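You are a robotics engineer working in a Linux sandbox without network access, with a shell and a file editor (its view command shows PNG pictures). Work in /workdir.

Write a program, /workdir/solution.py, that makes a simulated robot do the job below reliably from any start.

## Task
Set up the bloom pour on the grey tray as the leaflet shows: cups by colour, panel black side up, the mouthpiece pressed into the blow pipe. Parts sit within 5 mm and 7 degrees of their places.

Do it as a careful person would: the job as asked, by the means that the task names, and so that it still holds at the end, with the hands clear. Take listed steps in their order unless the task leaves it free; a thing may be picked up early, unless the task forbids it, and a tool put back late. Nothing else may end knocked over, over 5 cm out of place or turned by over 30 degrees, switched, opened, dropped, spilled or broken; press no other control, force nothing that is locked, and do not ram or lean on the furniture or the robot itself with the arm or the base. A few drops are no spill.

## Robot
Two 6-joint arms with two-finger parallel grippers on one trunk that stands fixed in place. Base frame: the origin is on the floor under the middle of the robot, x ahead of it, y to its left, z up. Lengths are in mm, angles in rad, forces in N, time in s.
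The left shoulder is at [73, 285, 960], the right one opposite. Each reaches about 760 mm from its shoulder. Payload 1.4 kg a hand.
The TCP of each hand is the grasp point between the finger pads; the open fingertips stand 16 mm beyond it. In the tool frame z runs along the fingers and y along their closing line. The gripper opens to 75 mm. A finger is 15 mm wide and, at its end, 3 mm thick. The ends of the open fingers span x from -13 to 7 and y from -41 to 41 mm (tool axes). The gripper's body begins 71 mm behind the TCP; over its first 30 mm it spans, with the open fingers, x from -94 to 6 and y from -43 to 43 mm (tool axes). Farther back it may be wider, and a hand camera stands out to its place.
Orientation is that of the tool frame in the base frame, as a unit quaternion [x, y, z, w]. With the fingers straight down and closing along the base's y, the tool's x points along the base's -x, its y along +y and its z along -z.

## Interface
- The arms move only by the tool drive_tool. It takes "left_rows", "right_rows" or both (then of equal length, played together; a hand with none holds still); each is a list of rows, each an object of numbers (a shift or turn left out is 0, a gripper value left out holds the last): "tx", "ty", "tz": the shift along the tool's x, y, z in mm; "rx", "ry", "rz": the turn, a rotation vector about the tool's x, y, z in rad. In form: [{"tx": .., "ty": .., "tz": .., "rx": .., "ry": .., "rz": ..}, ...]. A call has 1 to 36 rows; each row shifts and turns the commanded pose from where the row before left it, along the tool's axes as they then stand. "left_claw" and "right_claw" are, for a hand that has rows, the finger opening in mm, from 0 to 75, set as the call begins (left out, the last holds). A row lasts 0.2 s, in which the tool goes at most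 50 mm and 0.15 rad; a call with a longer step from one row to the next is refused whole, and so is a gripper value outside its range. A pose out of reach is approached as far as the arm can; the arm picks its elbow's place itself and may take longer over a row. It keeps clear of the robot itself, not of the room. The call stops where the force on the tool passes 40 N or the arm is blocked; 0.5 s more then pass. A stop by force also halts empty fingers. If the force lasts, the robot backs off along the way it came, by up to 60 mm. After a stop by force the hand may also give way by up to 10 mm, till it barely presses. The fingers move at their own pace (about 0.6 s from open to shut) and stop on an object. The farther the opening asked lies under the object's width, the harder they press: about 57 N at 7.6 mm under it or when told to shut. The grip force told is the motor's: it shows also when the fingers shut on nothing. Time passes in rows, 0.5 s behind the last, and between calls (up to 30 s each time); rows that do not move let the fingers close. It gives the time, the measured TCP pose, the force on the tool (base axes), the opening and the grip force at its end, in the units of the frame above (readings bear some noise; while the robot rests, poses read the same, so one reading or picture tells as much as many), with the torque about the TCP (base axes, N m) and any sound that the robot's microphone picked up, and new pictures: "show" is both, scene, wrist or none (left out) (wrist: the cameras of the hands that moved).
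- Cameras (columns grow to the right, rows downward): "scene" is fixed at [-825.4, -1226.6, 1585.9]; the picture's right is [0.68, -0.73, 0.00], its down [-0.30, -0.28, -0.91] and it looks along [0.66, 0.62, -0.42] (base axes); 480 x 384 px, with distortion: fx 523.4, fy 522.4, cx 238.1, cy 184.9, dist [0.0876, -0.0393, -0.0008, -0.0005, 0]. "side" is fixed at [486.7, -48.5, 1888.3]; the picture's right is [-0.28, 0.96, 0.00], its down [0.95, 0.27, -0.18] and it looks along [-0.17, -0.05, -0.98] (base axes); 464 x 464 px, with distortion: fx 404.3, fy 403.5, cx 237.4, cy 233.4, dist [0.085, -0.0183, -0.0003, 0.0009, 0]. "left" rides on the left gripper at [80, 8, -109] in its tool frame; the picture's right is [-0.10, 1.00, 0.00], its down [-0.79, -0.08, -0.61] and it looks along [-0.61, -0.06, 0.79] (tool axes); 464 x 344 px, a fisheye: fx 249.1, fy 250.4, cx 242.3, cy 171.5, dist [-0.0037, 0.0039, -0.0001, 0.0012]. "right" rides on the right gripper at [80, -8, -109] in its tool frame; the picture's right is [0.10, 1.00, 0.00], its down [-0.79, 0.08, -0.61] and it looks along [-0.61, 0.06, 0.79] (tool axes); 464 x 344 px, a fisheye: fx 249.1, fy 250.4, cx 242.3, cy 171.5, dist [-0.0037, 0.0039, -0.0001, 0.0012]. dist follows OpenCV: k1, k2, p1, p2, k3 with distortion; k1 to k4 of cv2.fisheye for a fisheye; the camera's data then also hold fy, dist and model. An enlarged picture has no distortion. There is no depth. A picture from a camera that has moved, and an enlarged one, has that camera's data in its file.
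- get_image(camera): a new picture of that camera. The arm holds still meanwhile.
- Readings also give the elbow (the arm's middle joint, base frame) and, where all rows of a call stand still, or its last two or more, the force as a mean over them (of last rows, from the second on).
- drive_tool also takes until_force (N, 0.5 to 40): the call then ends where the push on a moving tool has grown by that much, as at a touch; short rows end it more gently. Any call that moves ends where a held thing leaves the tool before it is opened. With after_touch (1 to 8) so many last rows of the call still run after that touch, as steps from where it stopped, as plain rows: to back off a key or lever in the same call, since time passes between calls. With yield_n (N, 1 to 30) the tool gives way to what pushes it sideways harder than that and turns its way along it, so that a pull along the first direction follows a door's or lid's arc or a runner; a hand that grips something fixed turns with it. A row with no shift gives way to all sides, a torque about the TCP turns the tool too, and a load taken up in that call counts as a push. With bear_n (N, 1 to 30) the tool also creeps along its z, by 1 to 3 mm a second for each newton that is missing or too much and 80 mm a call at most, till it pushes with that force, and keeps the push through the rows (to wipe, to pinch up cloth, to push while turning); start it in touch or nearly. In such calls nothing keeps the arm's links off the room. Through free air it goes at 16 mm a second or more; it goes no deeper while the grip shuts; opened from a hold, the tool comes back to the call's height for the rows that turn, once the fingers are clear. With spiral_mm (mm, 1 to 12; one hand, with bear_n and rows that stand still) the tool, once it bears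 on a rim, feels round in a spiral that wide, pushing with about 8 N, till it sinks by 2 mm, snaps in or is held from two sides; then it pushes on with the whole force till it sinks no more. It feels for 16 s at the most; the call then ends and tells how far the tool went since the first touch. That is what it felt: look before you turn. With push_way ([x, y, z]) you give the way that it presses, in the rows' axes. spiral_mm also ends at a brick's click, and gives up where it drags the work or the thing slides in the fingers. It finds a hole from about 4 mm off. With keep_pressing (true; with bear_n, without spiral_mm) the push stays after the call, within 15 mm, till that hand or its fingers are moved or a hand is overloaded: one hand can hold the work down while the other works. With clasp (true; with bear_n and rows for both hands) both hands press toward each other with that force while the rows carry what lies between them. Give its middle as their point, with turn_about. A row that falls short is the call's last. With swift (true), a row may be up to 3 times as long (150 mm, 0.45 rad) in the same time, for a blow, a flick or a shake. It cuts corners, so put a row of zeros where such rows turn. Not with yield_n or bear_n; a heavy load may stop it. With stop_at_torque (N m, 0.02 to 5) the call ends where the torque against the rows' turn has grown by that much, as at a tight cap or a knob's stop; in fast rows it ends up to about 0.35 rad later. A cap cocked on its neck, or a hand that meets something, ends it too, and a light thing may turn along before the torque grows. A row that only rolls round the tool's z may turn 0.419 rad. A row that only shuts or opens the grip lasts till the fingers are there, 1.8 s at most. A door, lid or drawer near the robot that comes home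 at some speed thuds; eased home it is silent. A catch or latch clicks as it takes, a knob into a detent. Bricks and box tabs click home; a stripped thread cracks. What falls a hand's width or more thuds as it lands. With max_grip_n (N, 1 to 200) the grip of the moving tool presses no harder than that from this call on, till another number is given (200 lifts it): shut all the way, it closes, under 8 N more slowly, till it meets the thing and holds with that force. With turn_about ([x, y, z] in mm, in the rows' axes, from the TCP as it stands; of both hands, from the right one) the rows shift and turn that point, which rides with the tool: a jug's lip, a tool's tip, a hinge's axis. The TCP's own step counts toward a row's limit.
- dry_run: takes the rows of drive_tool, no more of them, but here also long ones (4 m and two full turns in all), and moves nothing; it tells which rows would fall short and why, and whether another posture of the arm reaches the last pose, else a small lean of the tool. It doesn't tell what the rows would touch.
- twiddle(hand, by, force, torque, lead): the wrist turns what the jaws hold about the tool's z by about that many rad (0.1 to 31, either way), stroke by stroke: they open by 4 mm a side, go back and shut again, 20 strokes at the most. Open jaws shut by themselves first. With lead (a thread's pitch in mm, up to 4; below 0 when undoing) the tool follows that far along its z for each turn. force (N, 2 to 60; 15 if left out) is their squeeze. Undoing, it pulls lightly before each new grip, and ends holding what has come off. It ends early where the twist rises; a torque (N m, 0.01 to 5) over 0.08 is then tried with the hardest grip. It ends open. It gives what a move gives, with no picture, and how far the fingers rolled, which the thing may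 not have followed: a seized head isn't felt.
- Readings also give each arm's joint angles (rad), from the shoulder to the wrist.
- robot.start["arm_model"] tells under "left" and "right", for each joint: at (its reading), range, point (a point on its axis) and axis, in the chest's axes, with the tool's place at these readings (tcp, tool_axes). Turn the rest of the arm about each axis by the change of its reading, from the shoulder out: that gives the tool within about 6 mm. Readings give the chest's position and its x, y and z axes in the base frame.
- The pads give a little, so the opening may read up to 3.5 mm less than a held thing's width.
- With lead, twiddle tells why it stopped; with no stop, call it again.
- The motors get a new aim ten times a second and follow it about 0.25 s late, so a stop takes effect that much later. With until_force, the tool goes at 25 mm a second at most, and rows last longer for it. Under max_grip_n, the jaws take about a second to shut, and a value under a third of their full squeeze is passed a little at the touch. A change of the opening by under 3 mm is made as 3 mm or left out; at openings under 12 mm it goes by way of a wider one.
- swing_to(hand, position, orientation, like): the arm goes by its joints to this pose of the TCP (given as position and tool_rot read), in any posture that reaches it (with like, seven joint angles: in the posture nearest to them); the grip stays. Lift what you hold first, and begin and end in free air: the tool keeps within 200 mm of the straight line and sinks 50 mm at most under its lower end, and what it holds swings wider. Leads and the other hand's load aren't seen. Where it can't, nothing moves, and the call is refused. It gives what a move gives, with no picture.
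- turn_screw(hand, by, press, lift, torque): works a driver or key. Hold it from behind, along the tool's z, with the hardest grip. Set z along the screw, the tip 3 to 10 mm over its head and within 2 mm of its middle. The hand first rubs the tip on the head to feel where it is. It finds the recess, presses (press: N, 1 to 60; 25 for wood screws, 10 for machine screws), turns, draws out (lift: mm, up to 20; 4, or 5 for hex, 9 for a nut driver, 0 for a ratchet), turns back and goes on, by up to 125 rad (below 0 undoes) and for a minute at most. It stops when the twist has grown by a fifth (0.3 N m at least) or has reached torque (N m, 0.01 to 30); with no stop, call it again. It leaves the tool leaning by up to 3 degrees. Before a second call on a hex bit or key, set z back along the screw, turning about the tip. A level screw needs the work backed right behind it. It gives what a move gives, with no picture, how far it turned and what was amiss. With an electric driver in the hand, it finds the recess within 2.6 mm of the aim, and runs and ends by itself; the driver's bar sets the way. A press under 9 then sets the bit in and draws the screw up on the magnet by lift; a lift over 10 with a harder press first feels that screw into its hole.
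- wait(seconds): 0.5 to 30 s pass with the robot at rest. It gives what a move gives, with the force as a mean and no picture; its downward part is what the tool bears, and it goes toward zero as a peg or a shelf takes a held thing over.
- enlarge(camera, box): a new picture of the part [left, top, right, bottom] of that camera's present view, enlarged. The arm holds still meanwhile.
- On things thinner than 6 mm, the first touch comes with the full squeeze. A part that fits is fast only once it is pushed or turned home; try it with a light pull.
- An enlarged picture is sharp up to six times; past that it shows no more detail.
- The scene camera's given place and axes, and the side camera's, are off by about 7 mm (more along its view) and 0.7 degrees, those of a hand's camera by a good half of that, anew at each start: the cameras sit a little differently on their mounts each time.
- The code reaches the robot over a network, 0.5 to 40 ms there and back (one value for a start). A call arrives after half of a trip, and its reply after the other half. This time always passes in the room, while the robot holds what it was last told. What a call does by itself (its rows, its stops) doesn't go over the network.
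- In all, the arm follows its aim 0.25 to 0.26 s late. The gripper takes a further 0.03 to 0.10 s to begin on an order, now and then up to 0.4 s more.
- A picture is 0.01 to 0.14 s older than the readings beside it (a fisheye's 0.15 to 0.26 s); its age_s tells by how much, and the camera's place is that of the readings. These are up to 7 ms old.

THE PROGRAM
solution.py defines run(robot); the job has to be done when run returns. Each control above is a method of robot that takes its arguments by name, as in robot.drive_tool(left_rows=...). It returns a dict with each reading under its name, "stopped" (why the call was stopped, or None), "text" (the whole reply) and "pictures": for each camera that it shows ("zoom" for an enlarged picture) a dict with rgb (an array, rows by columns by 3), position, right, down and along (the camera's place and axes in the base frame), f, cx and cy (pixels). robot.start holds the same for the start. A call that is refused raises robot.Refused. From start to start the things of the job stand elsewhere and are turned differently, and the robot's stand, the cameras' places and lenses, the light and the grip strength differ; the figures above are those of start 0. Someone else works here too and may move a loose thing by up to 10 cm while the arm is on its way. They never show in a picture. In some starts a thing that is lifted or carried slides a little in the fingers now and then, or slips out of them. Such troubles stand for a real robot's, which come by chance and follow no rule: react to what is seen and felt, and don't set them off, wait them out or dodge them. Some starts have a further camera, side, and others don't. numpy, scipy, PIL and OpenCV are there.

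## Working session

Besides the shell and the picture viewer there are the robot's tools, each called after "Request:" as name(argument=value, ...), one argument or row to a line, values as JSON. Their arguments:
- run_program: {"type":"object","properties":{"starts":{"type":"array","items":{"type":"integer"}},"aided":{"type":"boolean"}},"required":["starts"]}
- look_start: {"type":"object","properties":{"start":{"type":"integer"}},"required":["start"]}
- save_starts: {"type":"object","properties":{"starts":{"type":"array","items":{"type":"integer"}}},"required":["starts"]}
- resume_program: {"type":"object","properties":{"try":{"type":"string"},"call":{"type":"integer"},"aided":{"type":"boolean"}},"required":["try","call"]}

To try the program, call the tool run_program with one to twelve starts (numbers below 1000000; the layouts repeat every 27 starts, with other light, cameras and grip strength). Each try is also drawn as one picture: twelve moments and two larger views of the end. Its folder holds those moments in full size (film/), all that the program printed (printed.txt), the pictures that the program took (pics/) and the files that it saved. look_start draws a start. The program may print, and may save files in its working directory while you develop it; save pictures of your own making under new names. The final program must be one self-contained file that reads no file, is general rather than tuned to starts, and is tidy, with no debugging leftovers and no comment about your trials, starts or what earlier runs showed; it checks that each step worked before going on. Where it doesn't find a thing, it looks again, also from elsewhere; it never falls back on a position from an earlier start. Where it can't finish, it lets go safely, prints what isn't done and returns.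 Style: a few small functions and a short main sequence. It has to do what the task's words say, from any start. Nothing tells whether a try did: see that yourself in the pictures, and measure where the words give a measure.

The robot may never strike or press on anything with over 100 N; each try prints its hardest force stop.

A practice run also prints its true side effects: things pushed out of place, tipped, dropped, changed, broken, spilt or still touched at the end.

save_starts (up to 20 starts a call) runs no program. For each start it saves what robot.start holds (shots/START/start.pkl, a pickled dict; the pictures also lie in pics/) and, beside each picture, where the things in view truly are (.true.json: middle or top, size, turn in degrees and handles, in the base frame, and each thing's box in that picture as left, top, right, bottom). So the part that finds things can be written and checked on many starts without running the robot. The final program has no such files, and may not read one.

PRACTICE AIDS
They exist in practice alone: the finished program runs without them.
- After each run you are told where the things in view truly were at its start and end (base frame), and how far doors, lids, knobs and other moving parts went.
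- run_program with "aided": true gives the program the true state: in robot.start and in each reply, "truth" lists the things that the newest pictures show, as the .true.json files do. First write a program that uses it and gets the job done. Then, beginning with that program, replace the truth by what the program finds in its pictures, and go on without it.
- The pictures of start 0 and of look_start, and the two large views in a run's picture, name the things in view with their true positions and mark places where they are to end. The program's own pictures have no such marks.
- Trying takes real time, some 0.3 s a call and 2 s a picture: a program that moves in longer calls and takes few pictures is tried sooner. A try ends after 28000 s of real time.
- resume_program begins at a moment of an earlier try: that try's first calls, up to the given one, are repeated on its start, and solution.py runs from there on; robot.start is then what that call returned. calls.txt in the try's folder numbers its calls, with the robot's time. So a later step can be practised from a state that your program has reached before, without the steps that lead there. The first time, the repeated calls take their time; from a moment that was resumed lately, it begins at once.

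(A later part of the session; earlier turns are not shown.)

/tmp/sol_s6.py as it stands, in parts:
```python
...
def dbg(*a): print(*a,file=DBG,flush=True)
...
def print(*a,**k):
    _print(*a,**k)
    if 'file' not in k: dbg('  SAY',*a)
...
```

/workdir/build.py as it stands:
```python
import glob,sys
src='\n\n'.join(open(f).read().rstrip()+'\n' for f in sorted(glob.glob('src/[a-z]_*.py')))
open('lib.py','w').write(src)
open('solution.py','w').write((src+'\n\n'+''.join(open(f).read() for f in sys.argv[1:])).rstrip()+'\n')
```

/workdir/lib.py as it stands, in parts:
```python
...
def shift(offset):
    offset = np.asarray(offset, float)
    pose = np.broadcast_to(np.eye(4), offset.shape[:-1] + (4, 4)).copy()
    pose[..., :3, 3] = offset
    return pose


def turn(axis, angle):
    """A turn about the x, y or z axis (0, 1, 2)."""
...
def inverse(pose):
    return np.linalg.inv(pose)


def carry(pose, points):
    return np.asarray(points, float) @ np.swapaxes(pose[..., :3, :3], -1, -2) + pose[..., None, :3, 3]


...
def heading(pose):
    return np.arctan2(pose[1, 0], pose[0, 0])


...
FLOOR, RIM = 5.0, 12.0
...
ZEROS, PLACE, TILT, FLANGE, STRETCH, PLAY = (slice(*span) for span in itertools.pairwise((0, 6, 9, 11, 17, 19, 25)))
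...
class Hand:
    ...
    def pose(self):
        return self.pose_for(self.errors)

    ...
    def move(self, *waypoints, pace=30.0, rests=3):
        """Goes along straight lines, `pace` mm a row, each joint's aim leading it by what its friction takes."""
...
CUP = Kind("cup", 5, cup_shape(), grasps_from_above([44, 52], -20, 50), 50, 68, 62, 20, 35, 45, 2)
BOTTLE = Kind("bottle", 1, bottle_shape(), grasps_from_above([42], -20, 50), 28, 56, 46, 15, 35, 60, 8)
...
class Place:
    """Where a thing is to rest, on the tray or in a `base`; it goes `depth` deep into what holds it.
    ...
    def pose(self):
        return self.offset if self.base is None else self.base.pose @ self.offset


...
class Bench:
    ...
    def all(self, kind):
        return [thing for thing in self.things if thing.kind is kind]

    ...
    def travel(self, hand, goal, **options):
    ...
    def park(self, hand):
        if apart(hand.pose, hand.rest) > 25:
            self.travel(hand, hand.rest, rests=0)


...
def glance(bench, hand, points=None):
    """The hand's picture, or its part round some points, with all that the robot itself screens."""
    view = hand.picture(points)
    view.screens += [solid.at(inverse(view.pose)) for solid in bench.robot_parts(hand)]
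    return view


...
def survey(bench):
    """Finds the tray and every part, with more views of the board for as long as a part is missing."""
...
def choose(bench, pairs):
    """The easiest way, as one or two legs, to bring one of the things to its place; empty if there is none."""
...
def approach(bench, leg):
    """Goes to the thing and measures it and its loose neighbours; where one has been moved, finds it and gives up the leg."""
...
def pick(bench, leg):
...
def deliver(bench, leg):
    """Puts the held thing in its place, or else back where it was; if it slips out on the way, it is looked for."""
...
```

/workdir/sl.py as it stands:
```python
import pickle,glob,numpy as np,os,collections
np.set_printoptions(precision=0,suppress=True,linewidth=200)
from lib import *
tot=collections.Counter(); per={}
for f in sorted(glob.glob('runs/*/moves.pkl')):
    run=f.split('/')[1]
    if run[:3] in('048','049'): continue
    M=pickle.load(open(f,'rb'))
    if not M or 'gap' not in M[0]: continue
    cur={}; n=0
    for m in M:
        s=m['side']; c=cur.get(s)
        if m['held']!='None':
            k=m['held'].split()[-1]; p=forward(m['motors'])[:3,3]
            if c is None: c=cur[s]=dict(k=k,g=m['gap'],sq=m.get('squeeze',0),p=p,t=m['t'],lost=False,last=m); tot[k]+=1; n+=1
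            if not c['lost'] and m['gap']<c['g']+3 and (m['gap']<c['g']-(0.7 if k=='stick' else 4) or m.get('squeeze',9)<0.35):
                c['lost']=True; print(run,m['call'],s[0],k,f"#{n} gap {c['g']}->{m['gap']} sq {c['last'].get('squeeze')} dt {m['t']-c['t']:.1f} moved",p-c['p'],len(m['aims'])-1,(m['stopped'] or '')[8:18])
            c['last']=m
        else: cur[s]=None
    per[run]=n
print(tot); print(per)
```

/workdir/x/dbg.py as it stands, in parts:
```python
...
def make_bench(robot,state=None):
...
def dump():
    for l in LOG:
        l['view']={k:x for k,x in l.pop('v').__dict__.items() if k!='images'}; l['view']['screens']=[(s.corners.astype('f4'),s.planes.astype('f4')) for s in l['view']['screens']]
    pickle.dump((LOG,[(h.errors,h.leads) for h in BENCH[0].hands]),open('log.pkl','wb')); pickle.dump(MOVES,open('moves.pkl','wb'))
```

Request:
run_program(
  starts=[0,13,2,5],
  aided=true,
)

```text
start 0: the program ran to its end; ended at 746 s after 486 calls; force stops 0; side effects: none; picture: runs/064_start0/film.png
truly, at the start (base frame, mm): stand pot middle [472.0, 236.0, 759.0], turned -101.0 degrees; stand pot middle [442.0, 362.0, 759.0], turned 180.0 degrees; primed oval panel middle [267.0, 302.0, 787.0], turned -90.0 degrees; mixing stick middle [483.0, -195.0, 794.0], turned 0.0 degrees; lidded black paint cup middle [292.0, -308.0, 754.0], turned -90.0 degrees; lidded white paint cup middle [220.0, -404.0, 754.0], turned -76.0 degrees; stand pot middle [387.0, -300.0, 759.0], turned -80.0 degrees; lidded pink paint cup middle [217.0, -308.0, 754.0], turned -90.0 degrees; mixing stick middle [483.0, -318.0, 794.0], turned 0.0 degrees; mixing stick middle [483.0, -236.0, 794.0], turned 0.0 degrees; lidded yellow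 paint cup middle [217.0, -228.0, 754.0], turned -90.0 degrees; mixing stick middle [483.0, -359.0, 794.0], turned 0.0 degrees; lidded purple paint cup middle [292.0, -228.0, 754.0], turned -90.0 degrees; activator bottle middle [326.0, -403.0, 771.0], turned -24.0 degrees; short blow pipe middle [377.0, -395.0, 802.0], turned 180.0 degrees; mixing stick middle [483.0, -277.0, 794.0], turned 0.0 degrees
truly, at the end (base frame, mm): stand pot middle [330.0, 50.0, 773.0], turned -38.0 degrees; stand pot middle [442.0, 362.0, 759.0], turned 180.0 degrees; primed oval panel middle [267.0, 302.0, 787.0], turned -90.0 degrees; mixing stick middle [483.0, -195.0, 794.0], turned 0.0 degrees; lidded black paint cup middle [292.0, -308.0, 754.0], turned -90.0 degrees; lidded white paint cup middle [220.0, -404.0, 754.0], turned -76.0 degrees; stand pot middle [387.0, -300.0, 759.0], turned -80.0 degrees; lidded pink paint cup middle [217.0, -308.0, 754.0], turned -90.0 degrees; mixing stick middle [483.0, -318.0, 794.0], turned 0.0 degrees; mixing stick middle [483.0, -236.0, 794.0], turned 0.0 degrees; lidded yellow paint cup middle [217.0, -228.0, 754.0], turned -90.0 degrees; mixing stick middle [483.0, -359.0, 794.0], turned 0.0 degrees; lidded purple paint cup middle [292.0, -228.0, 754.0], turned -90.0 degrees; activator bottle middle [326.0, -403.0, 771.0], turned -24.0 degrees; short blow pipe middle [377.0, -395.0, 802.0], turned 180.0 degrees; mixing stick middle [483.0, -277.0, 794.0], turned 0.0 degrees
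dg0 p30 H28 gap64.4 q2.4,2.3 y2 x14,21 LOST t7 fa0 d [30. 21. 12.] y-9 t6
dg1.5 p0 H28 gap66.2 q0.7,1.4 y-0 x-1,26 ok t44 fa0 d [-0.  2. -1.] y-1 t5
dg-2 p30 H28 gap62.6 q4.1,3.8 y4 x14,22 ok t44 fa0 d [ 1. -2.  1.] y4 t2
dg0 p0 H28 gap65.2 q1.8,1.0 y-8 x-2,25 LOST t6 fa0 d [-28. -50.  15.] y-2 t8
dg1.5 p30 H28 gap65.9 q0.1,0.1 y13 x24,39 not lifted
dg-2 p0 H28 gap62.4 q3.0,2.8 y3 x-2,26 LOST t40 fa0 d [-42.  -1.  15.] y-14 t8
dg0 p30 H60 gap64.3 q1.3,1.7 y-1 x17,21 ok t42 fa0 d [ 1. -1. -2.] y-1 t8
dg1.5 p0 H60 gap65.9 q0.1,0.1 y12 x-0,83 not lifted
dg-2 p30 H60 gap62.4 q2.8,2.6 y-9 x15,21 ok t42 fa0 d [ 1.  0. -1.] y-10 t1
dg0 p0 H60 gap65.1 q0.6,0.1 y-12 x1,83 not lifted
dg1.5 p30 H60 gap66.1 q0.7,0.0 y-14 x45,74 not lifted
dg-2 p0 H60 gap62.4 q2.3,2.2 y-9 x-1,25 LOST t22 fa0 d [61. 42. 49.] y1 t12

start 13: the program ran to its end; ended at 425 s after 245 calls; force stops 0; side effects: none; picture: runs/064_start13/film.png
truly, at the start (base frame, mm): stand pot middle [442.0, 287.0, 759.0], turned -130.0 degrees; stand pot middle [442.0, 412.0, 759.0], turned 180.0 degrees; primed oval panel middle [267.0, 352.0, 787.0], turned -90.0 degrees; mixing stick middle [483.0, -145.0, 794.0], turned 0.0 degrees; lidded black paint cup middle [292.0, -258.0, 754.0], turned -90.0 degrees; lidded white paint cup middle [217.0, -338.0, 754.0], turned -90.0 degrees; stand pot middle [387.0, -250.0, 759.0], turned -80.0 degrees; lidded pink paint cup middle [217.0, -258.0, 754.0], turned -90.0 degrees; mixing stick middle [483.0, -268.0, 794.0], turned 0.0 degrees; mixing stick middle [483.0, -186.0, 794.0], turned 0.0 degrees; lidded yellow paint cup middle [217.0, -178.0, 754.0], turned -90.0 degrees; mixing stick middle [483.0, -309.0, 794.0], turned 0.0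 degrees; lidded purple paint cup middle [292.0, -178.0, 754.0], turned -90.0 degrees; activator bottle middle [292.0, -338.0, 771.0], turned -90.0 degrees; short blow pipe middle [377.0, -345.0, 802.0], turned 180.0 degrees; mixing stick middle [483.0, -227.0, 794.0], turned 0.0 degrees
truly, at the end (base frame, mm): stand pot middle [312.0, -36.0, 771.0], turned -159.0 degrees; stand pot middle [442.0, 412.0, 759.0], turned 180.0 degrees; primed oval panel middle [267.0, 352.0, 787.0], turned -90.0 degrees; mixing stick middle [483.0, -145.0, 794.0], turned 0.0 degrees; lidded black paint cup middle [292.0, -258.0, 754.0], turned -90.0 degrees; lidded white paint cup middle [217.0, -338.0, 754.0], turned -90.0 degrees; stand pot middle [387.0, -250.0, 759.0], turned -80.0 degrees; lidded pink paint cup middle [217.0, -258.0, 754.0], turned -90.0 degrees; mixing stick middle [483.0, -268.0, 794.0], turned 0.0 degrees; mixing stick middle [483.0, -186.0, 794.0], turned 0.0 degrees; lidded yellow paint cup middle [217.0, -178.0, 754.0], turned -90.0 degrees; mixing stick middle [483.0, -309.0, 794.0], turned 0.0 degrees; lidded purple paint cup middle [292.0, -178.0, 754.0], turned -90.0 degrees; activator bottle middle [292.0, -338.0, 771.0], turned -90.0 degrees; short blow pipe middle [377.0, -345.0, 802.0], turned 180.0 degrees; mixing stick middle [483.0, -227.0, 794.0], turned 0.0 degrees
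things have been moved near the pot
dg0 p0 H28 gap65.5 q1.7,1.9 y3 x0,25 LOST t6 fa0 d [42. 20. 19.] y-7 t0
dg1.5 p30 H28 gap65.9 q0.9,0.4 y11 x14,22 ok t43 fa0 d [-0.  0. -0.] y11 t2
dg-2 p0 H28 gap63.6 q8.6,2.8 y-0 x-0,24 LOST t16 fa0 d [-55.   2.  14.] y8 t0
dg0 p30 H28 gap64.0 q0.3,0.4 y14 x16,23 ok t41 fa0 d [ 1.  0. -1.] y14 t1
dg1.5 p0 H28 gap65.9 q0.2,0.0 y8 x4,54 not lifted
dg-2 p30 H28 gap62.8 q2.8,0.8 y-11 x15,22 LOST t22 fa0 d [-33. -35.  45.] y-14 t9
dg0 p0 H28 gap65.1 q0.9,1.2 y10 x-2,26 LOST t6 fa0 d [-25.  -6.  -1.] y-13 t91
gone [-30.3 -82.9  42. ] 107

start 2: the program ran to its end; ended at 749 s after 432 calls; force stops 0; side effects: none; picture: runs/064_start2/film.png
truly, at the start (base frame, mm): stand pot middle [442.0, 287.0, 759.0], turned -130.0 degrees; stand pot middle [442.0, 412.0, 759.0], turned 180.0 degrees; primed oval panel middle [267.0, 352.0, 787.0], turned -90.0 degrees; mixing stick middle [483.0, -145.0, 794.0], turned 0.0 degrees; lidded black paint cup middle [292.0, -258.0, 754.0], turned -90.0 degrees; lidded white paint cup middle [217.0, -338.0, 754.0], turned -90.0 degrees; stand pot middle [387.0, -250.0, 759.0], turned -80.0 degrees; lidded pink paint cup middle [195.0, -246.0, 754.0], turned -167.0 degrees; mixing stick middle [483.0, -268.0, 794.0], turned 0.0 degrees; mixing stick middle [483.0, -186.0, 794.0], turned 0.0 degrees; lidded yellow paint cup middle [217.0, -178.0, 754.0], turned -90.0 degrees; mixing stick middle [483.0, -309.0, 794.0], turned 0.0 degrees; lidded purple paint cup middle [292.0, -178.0, 754.0], turned -90.0 degrees; activator bottle middle [322.0, -367.0, 771.0], turned -68.0 degrees; short blow pipe middle [377.0, -345.0, 802.0], turned 180.0 degrees; mixing stick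 middle [483.0, -227.0, 794.0], turned 0.0 degrees
truly, at the end (base frame, mm): stand pot middle [348.0, 46.0, 764.0], turned -126.0 degrees; stand pot middle [442.0, 412.0, 759.0], turned 180.0 degrees; primed oval panel middle [267.0, 352.0, 787.0], turned -90.0 degrees; mixing stick middle [483.0, -145.0, 794.0], turned 0.0 degrees; lidded black paint cup middle [292.0, -258.0, 754.0], turned -90.0 degrees; lidded white paint cup middle [217.0, -338.0, 754.0], turned -90.0 degrees; stand pot middle [387.0, -250.0, 759.0], turned -80.0 degrees; lidded pink paint cup middle [195.0, -246.0, 754.0], turned -167.0 degrees; mixing stick middle [483.0, -268.0, 794.0], turned 0.0 degrees; mixing stick middle [483.0, -186.0, 794.0], turned 0.0 degrees; lidded yellow paint cup middle [217.0, -178.0, 754.0], turned -90.0 degrees; mixing stick middle [483.0, -309.0, 794.0], turned 0.0 degrees; lidded purple paint cup middle [292.0, -178.0, 754.0], turned -90.0 degrees; activator bottle middle [322.0, -367.0, 771.0], turned -68.0 degrees; short blow pipe middle [377.0, -345.0, 802.0], turned 180.0 degrees; mixing stick middle [483.0, -227.0, 794.0], turned 0.0 degrees
dg0 p30 H28 gap64.2 q1.6,1.4 y6 x16,22 ok t41 fa0 d [ 0. -1. -0.] y6 t2
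dg1.5 p0 H28 gap66.1 q0.4,0.5 y8 x-1,26 ok t42 fa0 d [-1. -2. -1.] y8 t2
dg-2 p30 H28 gap62.5 q3.0,2.8 y-6 x15,23 ok t42 fa0 d [ 0. -0. -1.] y-6 t2
dg0 p0 H28 gap65.0 q1.2,0.6 y6 x-1,25 ok t42 fa0 d [-1. -1. -1.] y6 t2
dg1.5 p30 H60 gap65.9 q0.0,0.1 y-8 x42,74 not lifted
dg-2 p0 H60 gap63.6 q4.0,2.5 y2 x-1,24 ok t42 fa0 d [-1.  0. -1.] y2 t2
dg0 p30 H60 gap64.8 q0.2,0.0 y10 x13,21 ok t42 fa0 d [ 0.  0. -1.] y10 t2
dg1.5 p0 H60 gap65.7 q0.0,0.0 y-12 x-1,84 not lifted
dg-2 p30 H60 gap62.3 q3.1,2.1 y-7 x15,21 ok t42 fa0 d [ 0.  1. -1.] y-8 t0

start 5: the program ran to its end; ended at 686 s after 377 calls; force stops 0; side effects: none; picture: runs/064_start5/film.png
truly, at the start (base frame, mm): stand pot middle [427.0, 244.0, 759.0], turned 14.0 degrees; stand pot middle [442.0, 362.0, 759.0], turned 180.0 degrees; primed oval panel middle [267.0, 302.0, 787.0], turned -90.0 degrees; mixing stick middle [483.0, -195.0, 794.0], turned 0.0 degrees; lidded black paint cup middle [292.0, -308.0, 754.0], turned -90.0 degrees; lidded white paint cup middle [213.0, -409.0, 754.0], turned -137.0 degrees; stand pot middle [387.0, -300.0, 759.0], turned -80.0 degrees; lidded pink paint cup middle [217.0, -308.0, 754.0], turned -90.0 degrees; mixing stick middle [483.0, -318.0, 794.0], turned 0.0 degrees; mixing stick middle [483.0, -236.0, 794.0], turned 0.0 degrees; lidded yellow paint cup middle [217.0, -228.0, 754.0], turned -90.0 degrees; mixing stick middle [483.0, -359.0, 794.0], turned 0.0 degrees; lidded purple paint cup middle [292.0, -228.0, 754.0], turned -90.0 degrees; activator bottle middle [291.0, -404.0, 771.0], turned -168.0 degrees; short blow pipe middle [377.0, -395.0, 802.0], turned -180.0 degrees; mixing stick middle [483.0, -277.0, 794.0],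 turned 0.0 degrees
truly, at the end (base frame, mm): stand pot middle [347.0, -2.0, 764.0], turned -33.0 degrees; stand pot middle [442.0, 362.0, 759.0], turned -180.0 degrees; primed oval panel middle [267.0, 302.0, 787.0], turned -90.0 degrees; mixing stick middle [483.0, -195.0, 794.0], turned 0.0 degrees; lidded black paint cup middle [292.0, -308.0, 754.0], turned -90.0 degrees; lidded white paint cup middle [213.0, -409.0, 754.0], turned -137.0 degrees; stand pot middle [387.0, -300.0, 759.0], turned -80.0 degrees; lidded pink paint cup middle [217.0, -308.0, 754.0], turned -90.0 degrees; mixing stick middle [483.0, -318.0, 794.0], turned 0.0 degrees; mixing stick middle [483.0, -236.0, 794.0], turned 0.0 degrees; lidded yellow paint cup middle [217.0, -228.0, 754.0], turned -90.0 degrees; mixing stick middle [483.0, -359.0, 794.0], turned 0.0 degrees; lidded purple paint cup middle [292.0, -228.0, 754.0], turned -90.0 degrees; activator bottle middle [291.0, -404.0, 771.0], turned -168.0 degrees; short blow pipe middle [377.0, -395.0, 802.0], turned -180.0 degrees; mixing stick middle [483.0, -277.0, 794.0], turned 0.0 degrees
dg0 p0 H28 gap63.9 q2.2,2.5 y-8 x1,27 ok t42 fa0 d [ 1.  1. -1.] y-8 t1
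dg1.5 p30 H28 gap66.0 q1.2,0.9 y-6 x14,22 ok t42 fa0 d [-0. -1. -0.] y-6 t1
dg-2 p0 H28 gap63.4 q2.0,2.0 y13 x-1,25 ok t43 fa0 d [-2. -1. -3.] y13 t5
dg0 p30 H28 gap64.3 q2.1,2.3 y-3 x14,23 ok t41 fa0 d [-1.  1. -1.] y-3 t1
dg1.5 p0 H28 gap66.1 q0.4,0.6 y-11 x-0,25 ok t42 fa0 d [-0.  1. -1.] y-12 t2
dg-2 p30 H60 gap62.5 q3.0,3.1 y-11 x15,22 ok t43 fa0 d [ 2.  1. -1.] y-12 t1
dg0 p0 H60 gap63.8 q1.8,2.4 y-13 x-1,24 ok t42 fa0 d [-0. -0. -2.] y-13 t2
```

```bash
cd /workdir; python - <<'E'
import glob,re,collections,numpy as np
D=collections.defaultdict(list)
for d in sorted(glob.glob('runs/03[5-9]*')+glob.glob('runs/04*')+glob.glob('runs/050*')):
    try: L=open(d+'/dbg.txt').read().split('== call ')[1:]
    except Exception: continue
    for l in L:
        kind=[k for k in('stick','cup','pot','panel','pipe','mouth','bottle') if k in l.split('\n')[0]][0]
        m=re.findall(r' hold (\d+)/([\d.]+) \[([^\]]*)\](?: ERR\[([^\]]*)\])?',l)
        if not m: continue
        s=np.array(m[0][2].split(),float); e=np.array(m[0][3].split(),float) if m[0][3] else np.zeros(3)
        D[d.split('start')[1]].append(f"{kind[:2]}{np.linalg.norm(s[:3]):.0f}/{np.linalg.norm(s[3:]):.0f}"+(f"e{np.linalg.norm(e):.0f}" if np.linalg.norm(e)>3 else '')+('?' if float(m[0][1])<0.6 else ''))
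for k,v in D.items(): print(k,len(v),' '.join(x for x in v if not re.fullmatch(r'..[01]/[012]',x)))
E
python sl.py 2>&1 | tail -12 | cut -c1-200
```

```text
9 15 po2/0 pa3/1 pa6/1 mo1/1?
0 28 pi1/0? po3/0? po2/0? po2/0? cu2/2
1 3 
3 1 pi1/0?
6 1 
2 8 
4 41 bo2/0 po1/0? po1/2? pa8/0 cu2/0 cu2/1 cu2/0 bo2/0 po2/1 pa2/1 cu2/0 cu2/1 po3/1e4 po2/1? pa2/0 mo1/1?
7 49 cu2/1 cu3/0 cu3/0 cu3/1 bo10/1e9? po2/0 po3/0 pa6/2 st0/0e4 st4/11e13 cu2/0 po2/0 po4/0? pa3/1 pa7/1 st0/0e3 pa3/1 pa8/2 st0/1e4 pi2/1?
13 19 cu5/3 bo1/1e18 cu2/5 cu2/0 po4/0 po2/0
044_start0 823 r pot #12 gap 65.8->65.8 sq 0.8 dt 5.5 moved [-50. 311.  -6.] 2 
047_start0 501 l pot #9 gap 75.0->75.0 sq 0.0 dt 0.0 moved [0. 0. 0.] 0 
047_start13 670 l pot #10 gap 74.9->74.9 sq 0.0 dt 0.0 moved [0. 0. 0.] 0 
050_start0 450 l pot #8 gap 64.4->64.0 sq 2.7 dt 9.6 moved [ -93. -184.  103.] 18 in row 10 
050_start13 635 l pot #11 gap 64.4->64.0 sq 2.7 dt 8.9 moved [-177. -243.   78.] 19 in row 13 
050_start7 508 r pot #9 gap 65.3->66.6 sq 1.5 dt 2.8 moved [ 2.  1. 21.] 2 
051_start0 216 l pot #3 gap 63.7->63.7 sq 0.8 dt 21.3 moved [16. 75. 24.] 9 
051_start13 204 l pot #3 gap 64.4->64.0 sq 1.0 dt 27.6 moved [24. 23. 35.] 9 in row 5 (
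051_start13 262 l pot #4 gap 65.5->65.1 sq 2.5 dt 13.2 moved [-101. -302.   61.] 0 (left hand
063_start0 57 l pot #1 gap 64.1->64.1 sq 1.3 dt 3.4 moved [-2.  1.  1.] 2 
Counter({'cup': 93, 'pot': 66, 'stick': 27, 'bottle': 16, 'panel': 12, 'pipe': 7, 'mouthpiece': 6})
{'017_start3': 0, '017_start4': 7, '017_start7': 6, '021_start4': 0, '021_start7': 0, '022_start7': 1, '023_start7': 1, '024_start7': 3, '025_start7': 7, '028_start0': 2, '028_start9': 10, '033_start9
```

```bash
cd /workdir; grep -l -E "hold .*ERR\[" runs/0[345]*/dbg.txt | while read f; do python - "$f" <<'E'
import sys,re,numpy as np
f=sys.argv[1]
for l in open(f).read().split('== call ')[1:]:
    m=re.findall(r' hold (\d+)/([\d.]+) \[([^\]]*)\](?: ERR\[([^\]]*)\])?',l)
    if m and (np.linalg.norm(np.array(m[0][2].split(),float)[:3])>4.5 and 'panel' not in l[:60] or m[0][3] and np.linalg.norm(np.array(m[0][3].split(),float))>5):
        print(f[5:-8],l.split('\n')[0][:110]); print('   ',*[re.sub(' +',' ',f"{a}/{b} [{c}] E[{d}];") for a,b,c,d in m[:3]], re.findall('took.*',l))
E
done; grep -h -c "bottle \[" runs/0[345]*_start0/dbg.txt | tr '\n' ' '
```

```text
044_start7 445 t903 right bottle [ -62.5 -404.5] -> [ 35. 128.   5.] cost 15 yaw -64 pitch 50 h 42
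    97/0.43 [ 7.8 -0.4 6. 0.1 -1.2 -0.3] E[-1.6 1.6 -9.2]; 130/0.73 [-7.9 -2.3 -5.6 0.1 1.1 0. ] E[1.7 1.4 1. ]; ['took 25.2 11.1N z 44']
044_start7 860 t1720 right stick [ 138.6 -274.3] -> [112.6  64.    8.8] cost 17 yaw -0 pitch 60 h 119
    103/0.66 [ -3.4 -2.2 0.4 0.6 -10.7 -0.4] E[ 1.7 12.2 3.7]; 120/0.80 [ 0.9 -0.5 -0. -0.3 6.5 0.8] E[ 0.9 7.3 -0.3]; 107/0.78 [ 0.1 -0. -0. 0.1 0.9 0.1] E[ 0.5 7.6 -1.1]; ['took 0.0 58.8N z 119']
047_start13 34 t264 right yellow cup [-125.2 -225.3] -> [ 112. -126.    5.] cost 10 yaw 16 pitch 0 h 52
    292/0.86 [ 5.4 0.5 -0.2 -0.1 -0.1 -2.7] E[ 0.4 -0. -0.1]; 292/0.85 [-0. -0. 0.1 -0. 0. -0.2] E[-0.1 0.6 -0.1]; ['took 48.4 16.2N z 51']
047_start13 408 t1024 right bottle [ -50.5 -385.2] -> [ 35. 128.   5.] cost 16 yaw -82 pitch 20 h 42
    134/0.84 [ 1. 0.5 -0.2 -0.1 -0.6 0.1] E[ 7.1 11.8 11.4]; 130/0.82 [-0. 0. -0.4 -0.1 -0. 0.1] E[ 0.9 1.9 -0.9]; 121/0.81 [-0.8 0. -1.1 0.1 1.8 0. ] E[ 4.2 7.2 -0.5]; ['took 26.9 14.8N z 42']
0 1 0 1 0 0 1 0 0 0 0 0 0 0 0 0 
```

```bash
cd /workdir; cat > x/s9.py <<'E'
def origin(): return np.r_[np.round((np.array([47.7,73.1])-BENCH[0].hands[1].errors[PLACE][:2])/50)*50+(342.3,-3.1),729]
def where(h,name,p=None):
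    p=h.pose[:3,3] if p is None else p
    x=min((x for x in h.reply['truth'] if name in x['name']),key=lambda x:np.linalg.norm(p+origin()-x['centre'])); return np.array(x['centre'])-origin(),x['yaw'],x.get('tilt',0)
def run(robot):
  bench=make_bench(robot); rng=np.random.default_rng(int(abs(robot.start['left_position'][0])*100))
  try:
    for h in bench.hands[::-1]: h.move(h.rest,rests=0)
    survey(bench); h=bench.hands[1]
    for kind,force,at in ((BOTTLE,15,(35,128)),(CUP,20,(112,-126)),(CUP,6,(112,-63))):
        kind.force=force; t=max((t for t in bench.all(kind) if not t.place),key=lambda t:t.pose[1,3]); t.shunned[0]=1000
        leg=choose(bench,[(t,Place(shift((*at,FLOOR)),15))])[0]
        try: approach(bench,leg); pick(bench,leg)
        except Trouble as e: print(e); continue
        G=leg.place.pose@leg.leave; G[:3,3]=(-40,0,105); bench.travel(h,G); glance(bench,h); base=h.pose; t1=h.reply['time_s']; out=[]
        def spot(x,y,yaw): G=turn(2,yaw)@base; G[:3,3]=(x,y,base[2,3]); return G
        while h.reply['time_s']-t1<150:
            c,y,tl=where(h,kind.name); p=carry(inverse(h.pose),[c])[0]
            out.append(f"{p[0]:.0f},{p[1]:.0f},{p[2]:.0f}y{(np.degrees(heading(h.pose))-y+90)%180-90:.0f}t{tl}")
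            if not h.grips: break
            h.move(*[spot(rng.uniform(-80,0),(-70,70)[k%2],rng.uniform(-0.2,0.2)) for k in range(5)],base,rests=3)
        print(t,force,f'pitch {np.degrees(np.arccos(-base[2,2])):.0f}',*out)
        deliver(bench,leg); bench.park(h)
  except Exception as e: traceback.print_exc(limit=-2)
  dump()
E
python build.py x/dbg.py x/s9.py
```

```text
(no output)
```

Request:
run_program(
  starts=[0,13],
  aided=true,
)

```text
start 0: the program ran to its end; ended at 420 s after 174 calls; force stops 0; side effects: bs cup yellow is still touched; picture: runs/065_start0/film.png
truly, at the start (base frame, mm): stand pot middle [472.0, 236.0, 759.0], turned -101.0 degrees; stand pot middle [442.0, 362.0, 759.0], turned 180.0 degrees; primed oval panel middle [267.0, 302.0, 787.0], turned -90.0 degrees; mixing stick middle [483.0, -195.0, 794.0], turned 0.0 degrees; lidded black paint cup middle [292.0, -308.0, 754.0], turned -90.0 degrees; lidded white paint cup middle [220.0, -404.0, 754.0], turned -76.0 degrees; stand pot middle [387.0, -300.0, 759.0], turned -80.0 degrees; lidded pink paint cup middle [217.0, -308.0, 754.0], turned -90.0 degrees; mixing stick middle [483.0, -318.0, 794.0], turned 0.0 degrees; mixing stick middle [483.0, -236.0, 794.0], turned 0.0 degrees; lidded yellow paint cup middle [217.0, -228.0, 754.0], turned -90.0 degrees; mixing stick middle [483.0, -359.0, 794.0], turned 0.0 degrees; lidded purple paint cup middle [292.0, -228.0, 754.0], turned -90.0 degrees; activator bottle middle [326.0, -403.0, 771.0], turned -24.0 degrees; short blow pipe middle [377.0, -395.0, 802.0], turned 180.0 degrees; mixing stick middle [483.0, -277.0, 794.0], turned 0.0 degrees
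truly, at the end (base frame, mm): stand pot middle [472.0, 236.0, 759.0], turned -101.0 degrees; stand pot middle [442.0, 362.0, 759.0], turned 180.0 degrees; primed oval panel middle [267.0, 302.0, 787.0], turned -90.0 degrees; mixing stick middle [483.0, -195.0, 794.0], turned 0.0 degrees; lidded black paint cup middle [292.0, -308.0, 754.0], turned -90.0 degrees; lidded white paint cup middle [220.0, -404.0, 754.0], turned -76.0 degrees; stand pot middle [387.0, -300.0, 759.0], turned -80.0 degrees; lidded pink paint cup middle [217.0, -308.0, 754.0], turned -90.0 degrees; mixing stick middle [483.0, -318.0, 794.0], turned 0.0 degrees; mixing stick middle [483.0, -236.0, 794.0], turned 0.0 degrees; lidded yellow paint cup middle [298.0, 1.0, 802.0], turned -85.0 degrees; mixing stick middle [483.0, -359.0, 794.0], turned 0.0 degrees; lidded purple paint cup middle [292.0, -228.0, 754.0], turned -90.0 degrees; activator bottle middle [378.0, 124.0, 776.0], turned 57.0 degrees; short blow pipe middle [377.0, -395.0, 802.0], turned 180.0 degrees; mixing stick middle [483.0, -277.0, 794.0], turned 0.0 degrees
bottle 15 pitch 10 2,-0,-1y76t1 2,0,2y77t0 2,-0,1y77t1 0,-1,1y77t1 0,-0,3y77t1 1,-1,6y78t2 1,-0,6y78t2 0,0,5y78t2 1,-1,6y78t1 1,-1,6y78t1 -0,-1,6y78t2 0,1,5y78t1 -1,-1,7y78t2 1,-1,8y78t2 -1,-1,8y78t2 0,-0,9y78t2 0,0,8y78t2 -1,-1,9y79t2 -0,-1,10y78t2 -0,-0,9y78t2 -1,-0,9y78t2 -0,-1,9y78t2 -1,-1,10y78t2 -1,-0,11y79t2
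Traceback (most recent call last):
  File "solution.py", line 2012, in run
    h.move(*[spot(rng.uniform(-80,0),(-70,70)[k%2],rng.uniform(-0.2,0.2)) for k in range(5)],base,rests=3)
    ~~~~~~^^^^^^^^^^^^^^^^^^^^^^^^^^^^^^^^^^^^^^^^^^^^^^^^^^^^^^^^^^^^^^^^^^^^^^^^^^^^^^^^^^^^^^^^^^^^^^^^
  File "solution.py", line 780, in move
    raise NoWay(f"the {self.side} arm cannot reach")
<run_path>.NoWay: the right arm cannot reach

start 13: the program ran to its end; ended at 741 s after 687 calls; force stops 0; side effects: bs dropper is still touched; picture: runs/065_start13/film.png
truly, at the start (base frame, mm): stand pot middle [442.0, 287.0, 759.0], turned -130.0 degrees; stand pot middle [442.0, 412.0, 759.0], turned 180.0 degrees; primed oval panel middle [267.0, 352.0, 787.0], turned -90.0 degrees; mixing stick middle [483.0, -145.0, 794.0], turned 0.0 degrees; lidded black paint cup middle [292.0, -258.0, 754.0], turned -90.0 degrees; lidded white paint cup middle [217.0, -338.0, 754.0], turned -90.0 degrees; stand pot middle [387.0, -250.0, 759.0], turned -80.0 degrees; lidded pink paint cup middle [217.0, -258.0, 754.0], turned -90.0 degrees; mixing stick middle [483.0, -268.0, 794.0], turned 0.0 degrees; mixing stick middle [483.0, -186.0, 794.0], turned 0.0 degrees; lidded yellow paint cup middle [217.0, -178.0, 754.0], turned -90.0 degrees; mixing stick middle [483.0, -309.0, 794.0], turned 0.0 degrees; lidded purple paint cup middle [292.0, -178.0, 754.0], turned -90.0 degrees; activator bottle middle [292.0, -338.0, 771.0], turned -90.0 degrees; short blow pipe middle [377.0, -345.0, 802.0], turned 180.0 degrees; mixing stick middle [483.0, -227.0, 794.0], turned 0.0 degrees
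truly, at the end (base frame, mm): stand pot middle [442.0, 287.0, 759.0], turned -130.0 degrees; stand pot middle [442.0, 412.0, 759.0], turned 180.0 degrees; primed oval panel middle [267.0, 352.0, 787.0], turned -90.0 degrees; mixing stick middle [484.0, -145.0, 794.0], turned 0.0 degrees; lidded black paint cup middle [292.0, -258.0, 754.0], turned -90.0 degrees; lidded white paint cup middle [217.0, -338.0, 754.0], turned -90.0 degrees; stand pot middle [387.0, -250.0, 759.0], turned -80.0 degrees; lidded pink paint cup middle [217.0, -258.0, 754.0], turned -90.0 degrees; mixing stick middle [484.0, -268.0, 794.0], turned 0.0 degrees; mixing stick middle [484.0, -186.0, 794.0], turned 0.0 degrees; lidded yellow paint cup middle [217.0, -178.0, 754.0], turned -90.0 degrees; mixing stick middle [484.0, -309.0, 794.0], turned 0.0 degrees; lidded purple paint cup middle [284.0, -189.0, 754.0], turned -114.0 degrees; activator bottle middle [290.0, -339.0, 787.0], turned -85.0 degrees; short blow pipe middle [377.0, -345.0, 802.0], turned 180.0 degrees; mixing stick middle [484.0, -227.0, 794.0], turned 0.0 degrees
bottle 15 pitch 30 2,-0,4y-10t1 1,-1,3y-10t1 1,-0,4y-10t1 1,-0,3y-10t1 2,-0,3y-10t0 2,-1,6y-10t1 3,0,6y-10t0 2,0,6y-10t0 3,-1,6y-10t1 4,-1,6y-10t0 3,-0,6y-10t0 3,-1,6y-10t1 3,-1,6y-10t1 3,-1,6y-10t0 4,-1,9y-10t1 5,-0,8y-10t1 4,0,8y-10t0 5,-1,9y-10t0 4,-0,8y-10t1 7,-1,11y-11t0 6,-1,12y-11t1 6,-1,12y-11t0 6,-0,11y-11t0 6,-1,11y-11t0
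the bottle does not go into its place
the bottle does not go into its place
the bottle does not go into its place
the bottle does not go into its place
Traceback (most recent call last):
  File "solution.py", line 2014, in run
    deliver(bench,leg); bench.park(h)
    ~~~~~~~^^^^^^^^^^^
  File "solution.py", line 1765, in deliver
    raise Lost(f"the {thing} cannot be put down")
<run_path>.Lost: the bottle cannot be put down
```

```bash
cd /workdir; sed -n '/^def match_scores/,$p' src/c_vision.py; sed -n 1,33p src/a_geometry.py | grep import; grep -n "^DISCS\|^FLOOR\|RIM\b.*=" src/b_shapes.py; grep -n "def bottle_shape" -A5 src/b_shapes.py; grep -n "def between" -A8 src/a_geometry.py;  grep -n "def grid_offsets" -A5 src/*.py; cat off.py | head -30
```

```text
def match_scores(view, edges, blur, offsets=np.zeros((1, 3))):
    """How well placed edges match the picture, summed over each set of edges or for each offset; `blur` in px."""
    across = blur * view.trace(edges)[1]
    pixels = view.pixels(edges[..., POINT] + offsets[:, None])
    step, drift = (contrast(view.colours(pixels - way, blur) - view.colours(pixels + way, blur), edges[..., TONE])
                   for way in (across, across[..., ::-1] * (1, -1)))
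    return ((step - np.abs(drift)) / (np.hypot(step, drift) + 8) * view.holds(pixels)).sum(-1)


def pose_scores(views, shape, pose, steps, others, grain):
    """How well the shape matches at each step from the pose, judged with a blur of `grain` mm."""
    scores = np.zeros(len(steps))
    for view in views:
        edges = visible_edges(view, shape, pose, others)
        if len(edges):
            sparse = edges[::len(edges) // 90 + 1]
            blur = max(1.2, round(grain * view.scale(carry(pose, sparse[:, POINT]))))
            scores += match_scores(view, placed(sparse, pose @ moved_by(steps)), blur) * len(edges) / len(sparse)
    return scores


def best_fit(views, shape, guess, spread, others):
    """A fit near the guess or, where that is poor, a clearly better one from the best of many poses farther off."""
    fits = [Fit(views, shape, guess, spread, others)]
    if fits[0].share < 0.7 and fits[0].expected > 20:
        steps = np.random.default_rng(0).multivariate_normal(np.zeros(6), 6 * spread, 2500)
        for start in steps[np.argsort(-pose_scores(views, shape, guess, steps, others, 2.5))[:3]]:
            fits.append(Fit(views, shape, guess, 6 * spread, others, start=start))
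    return max(fits, key=lambda each: each.seen * each.share * (1.3 if each is fits[0] else 1))


def grid_offsets(half_x, half_y, step):
    x, y = np.meshgrid(np.arange(-half_x, half_x + 0.1, step), np.arange(-half_y, half_y + 0.1, step))
    return np.stack([x.ravel(), y.ravel(), 0 * x.ravel()], 1)


import contextlib
import copy
import itertools
from dataclasses import dataclass
import cv2
import numpy as np
from scipy.optimize import linear_sum_assignment
from scipy.sparse.csgraph import dijkstra
from scipy.spatial import ConvexHull
from scipy.spatial.transform import Rotation
136:FLOOR, RIM = 5.0, 12.0
139:DISCS = [(6.0, 0.0, FLOOR), (-82.0, -54.0, FLOOR), (-82.0, 54.0, FLOOR)]
182:def bottle_shape():
183-    shape = Shape().body(lathe((14, 0), (14, 52), (8, 59.5)), ANY)
184-    return shape.body(lathe((8, 59.5), (8, 72), (3, 84)), ANY)
185-
186-
187-def pot_shape():
91:def between(a, b, shares):
92-    """Poses along the straight way from a to b."""
93-    return a @ moved_by(np.multiply.outer(shares, step_between(a, b)))
94-
95-
96-def raised(pose, height):
97-    return shift(height * Z) @ pose
98-
99-
src/c_vision.py:188:def grid_offsets(half_x, half_y, step):
src/c_vision.py-189-    x, y = np.meshgrid(np.arange(-half_x, half_x + 0.1, step), np.arange(-half_y, half_y + 0.1, step))
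src/c_vision.py-190-    return np.stack([x.ravel(), y.ravel(), 0 * x.ravel()], 1)
src/c_vision.py-191-
src/c_vision.py-192-
import pickle,time,glob
from lib import *
from mont import mont
np.set_printoptions(precision=1,suppress=True,linewidth=200)
def mkview(d):
    v=View.__new__(View); v.screens=(); v.__dict__.update(d); v.images={}; return v
def draw(v,pts=None,k=1,col=(0,0,255),im=None,r=1):
    if im is None: im=cv2.resize(v.rgb[...,::-1].copy(),None,fx=k,fy=k,interpolation=cv2.INTER_CUBIC)
    if pts is not None and len(pts):
        for q in (v.pixels(np.asarray(pts))+.5)*k-.5:
            if abs(q).max()<1e4: cv2.circle(im,(int(q[0]*8),int(q[1]*8)),int(8*r),col,-1,cv2.LINE_AA,3)
    return im
class FakeRobot:
    def __init__(s,n): s.start=pickle.load(open(f'shots/{n}/start.pkl','rb'))
DEG=np.array([1,1,1,57.3,57.3,57.3])

def logview(l,mount=None):
    v=mkview(l['view']); v.screens=[Solid(*s) for s in v.screens]; return v
```

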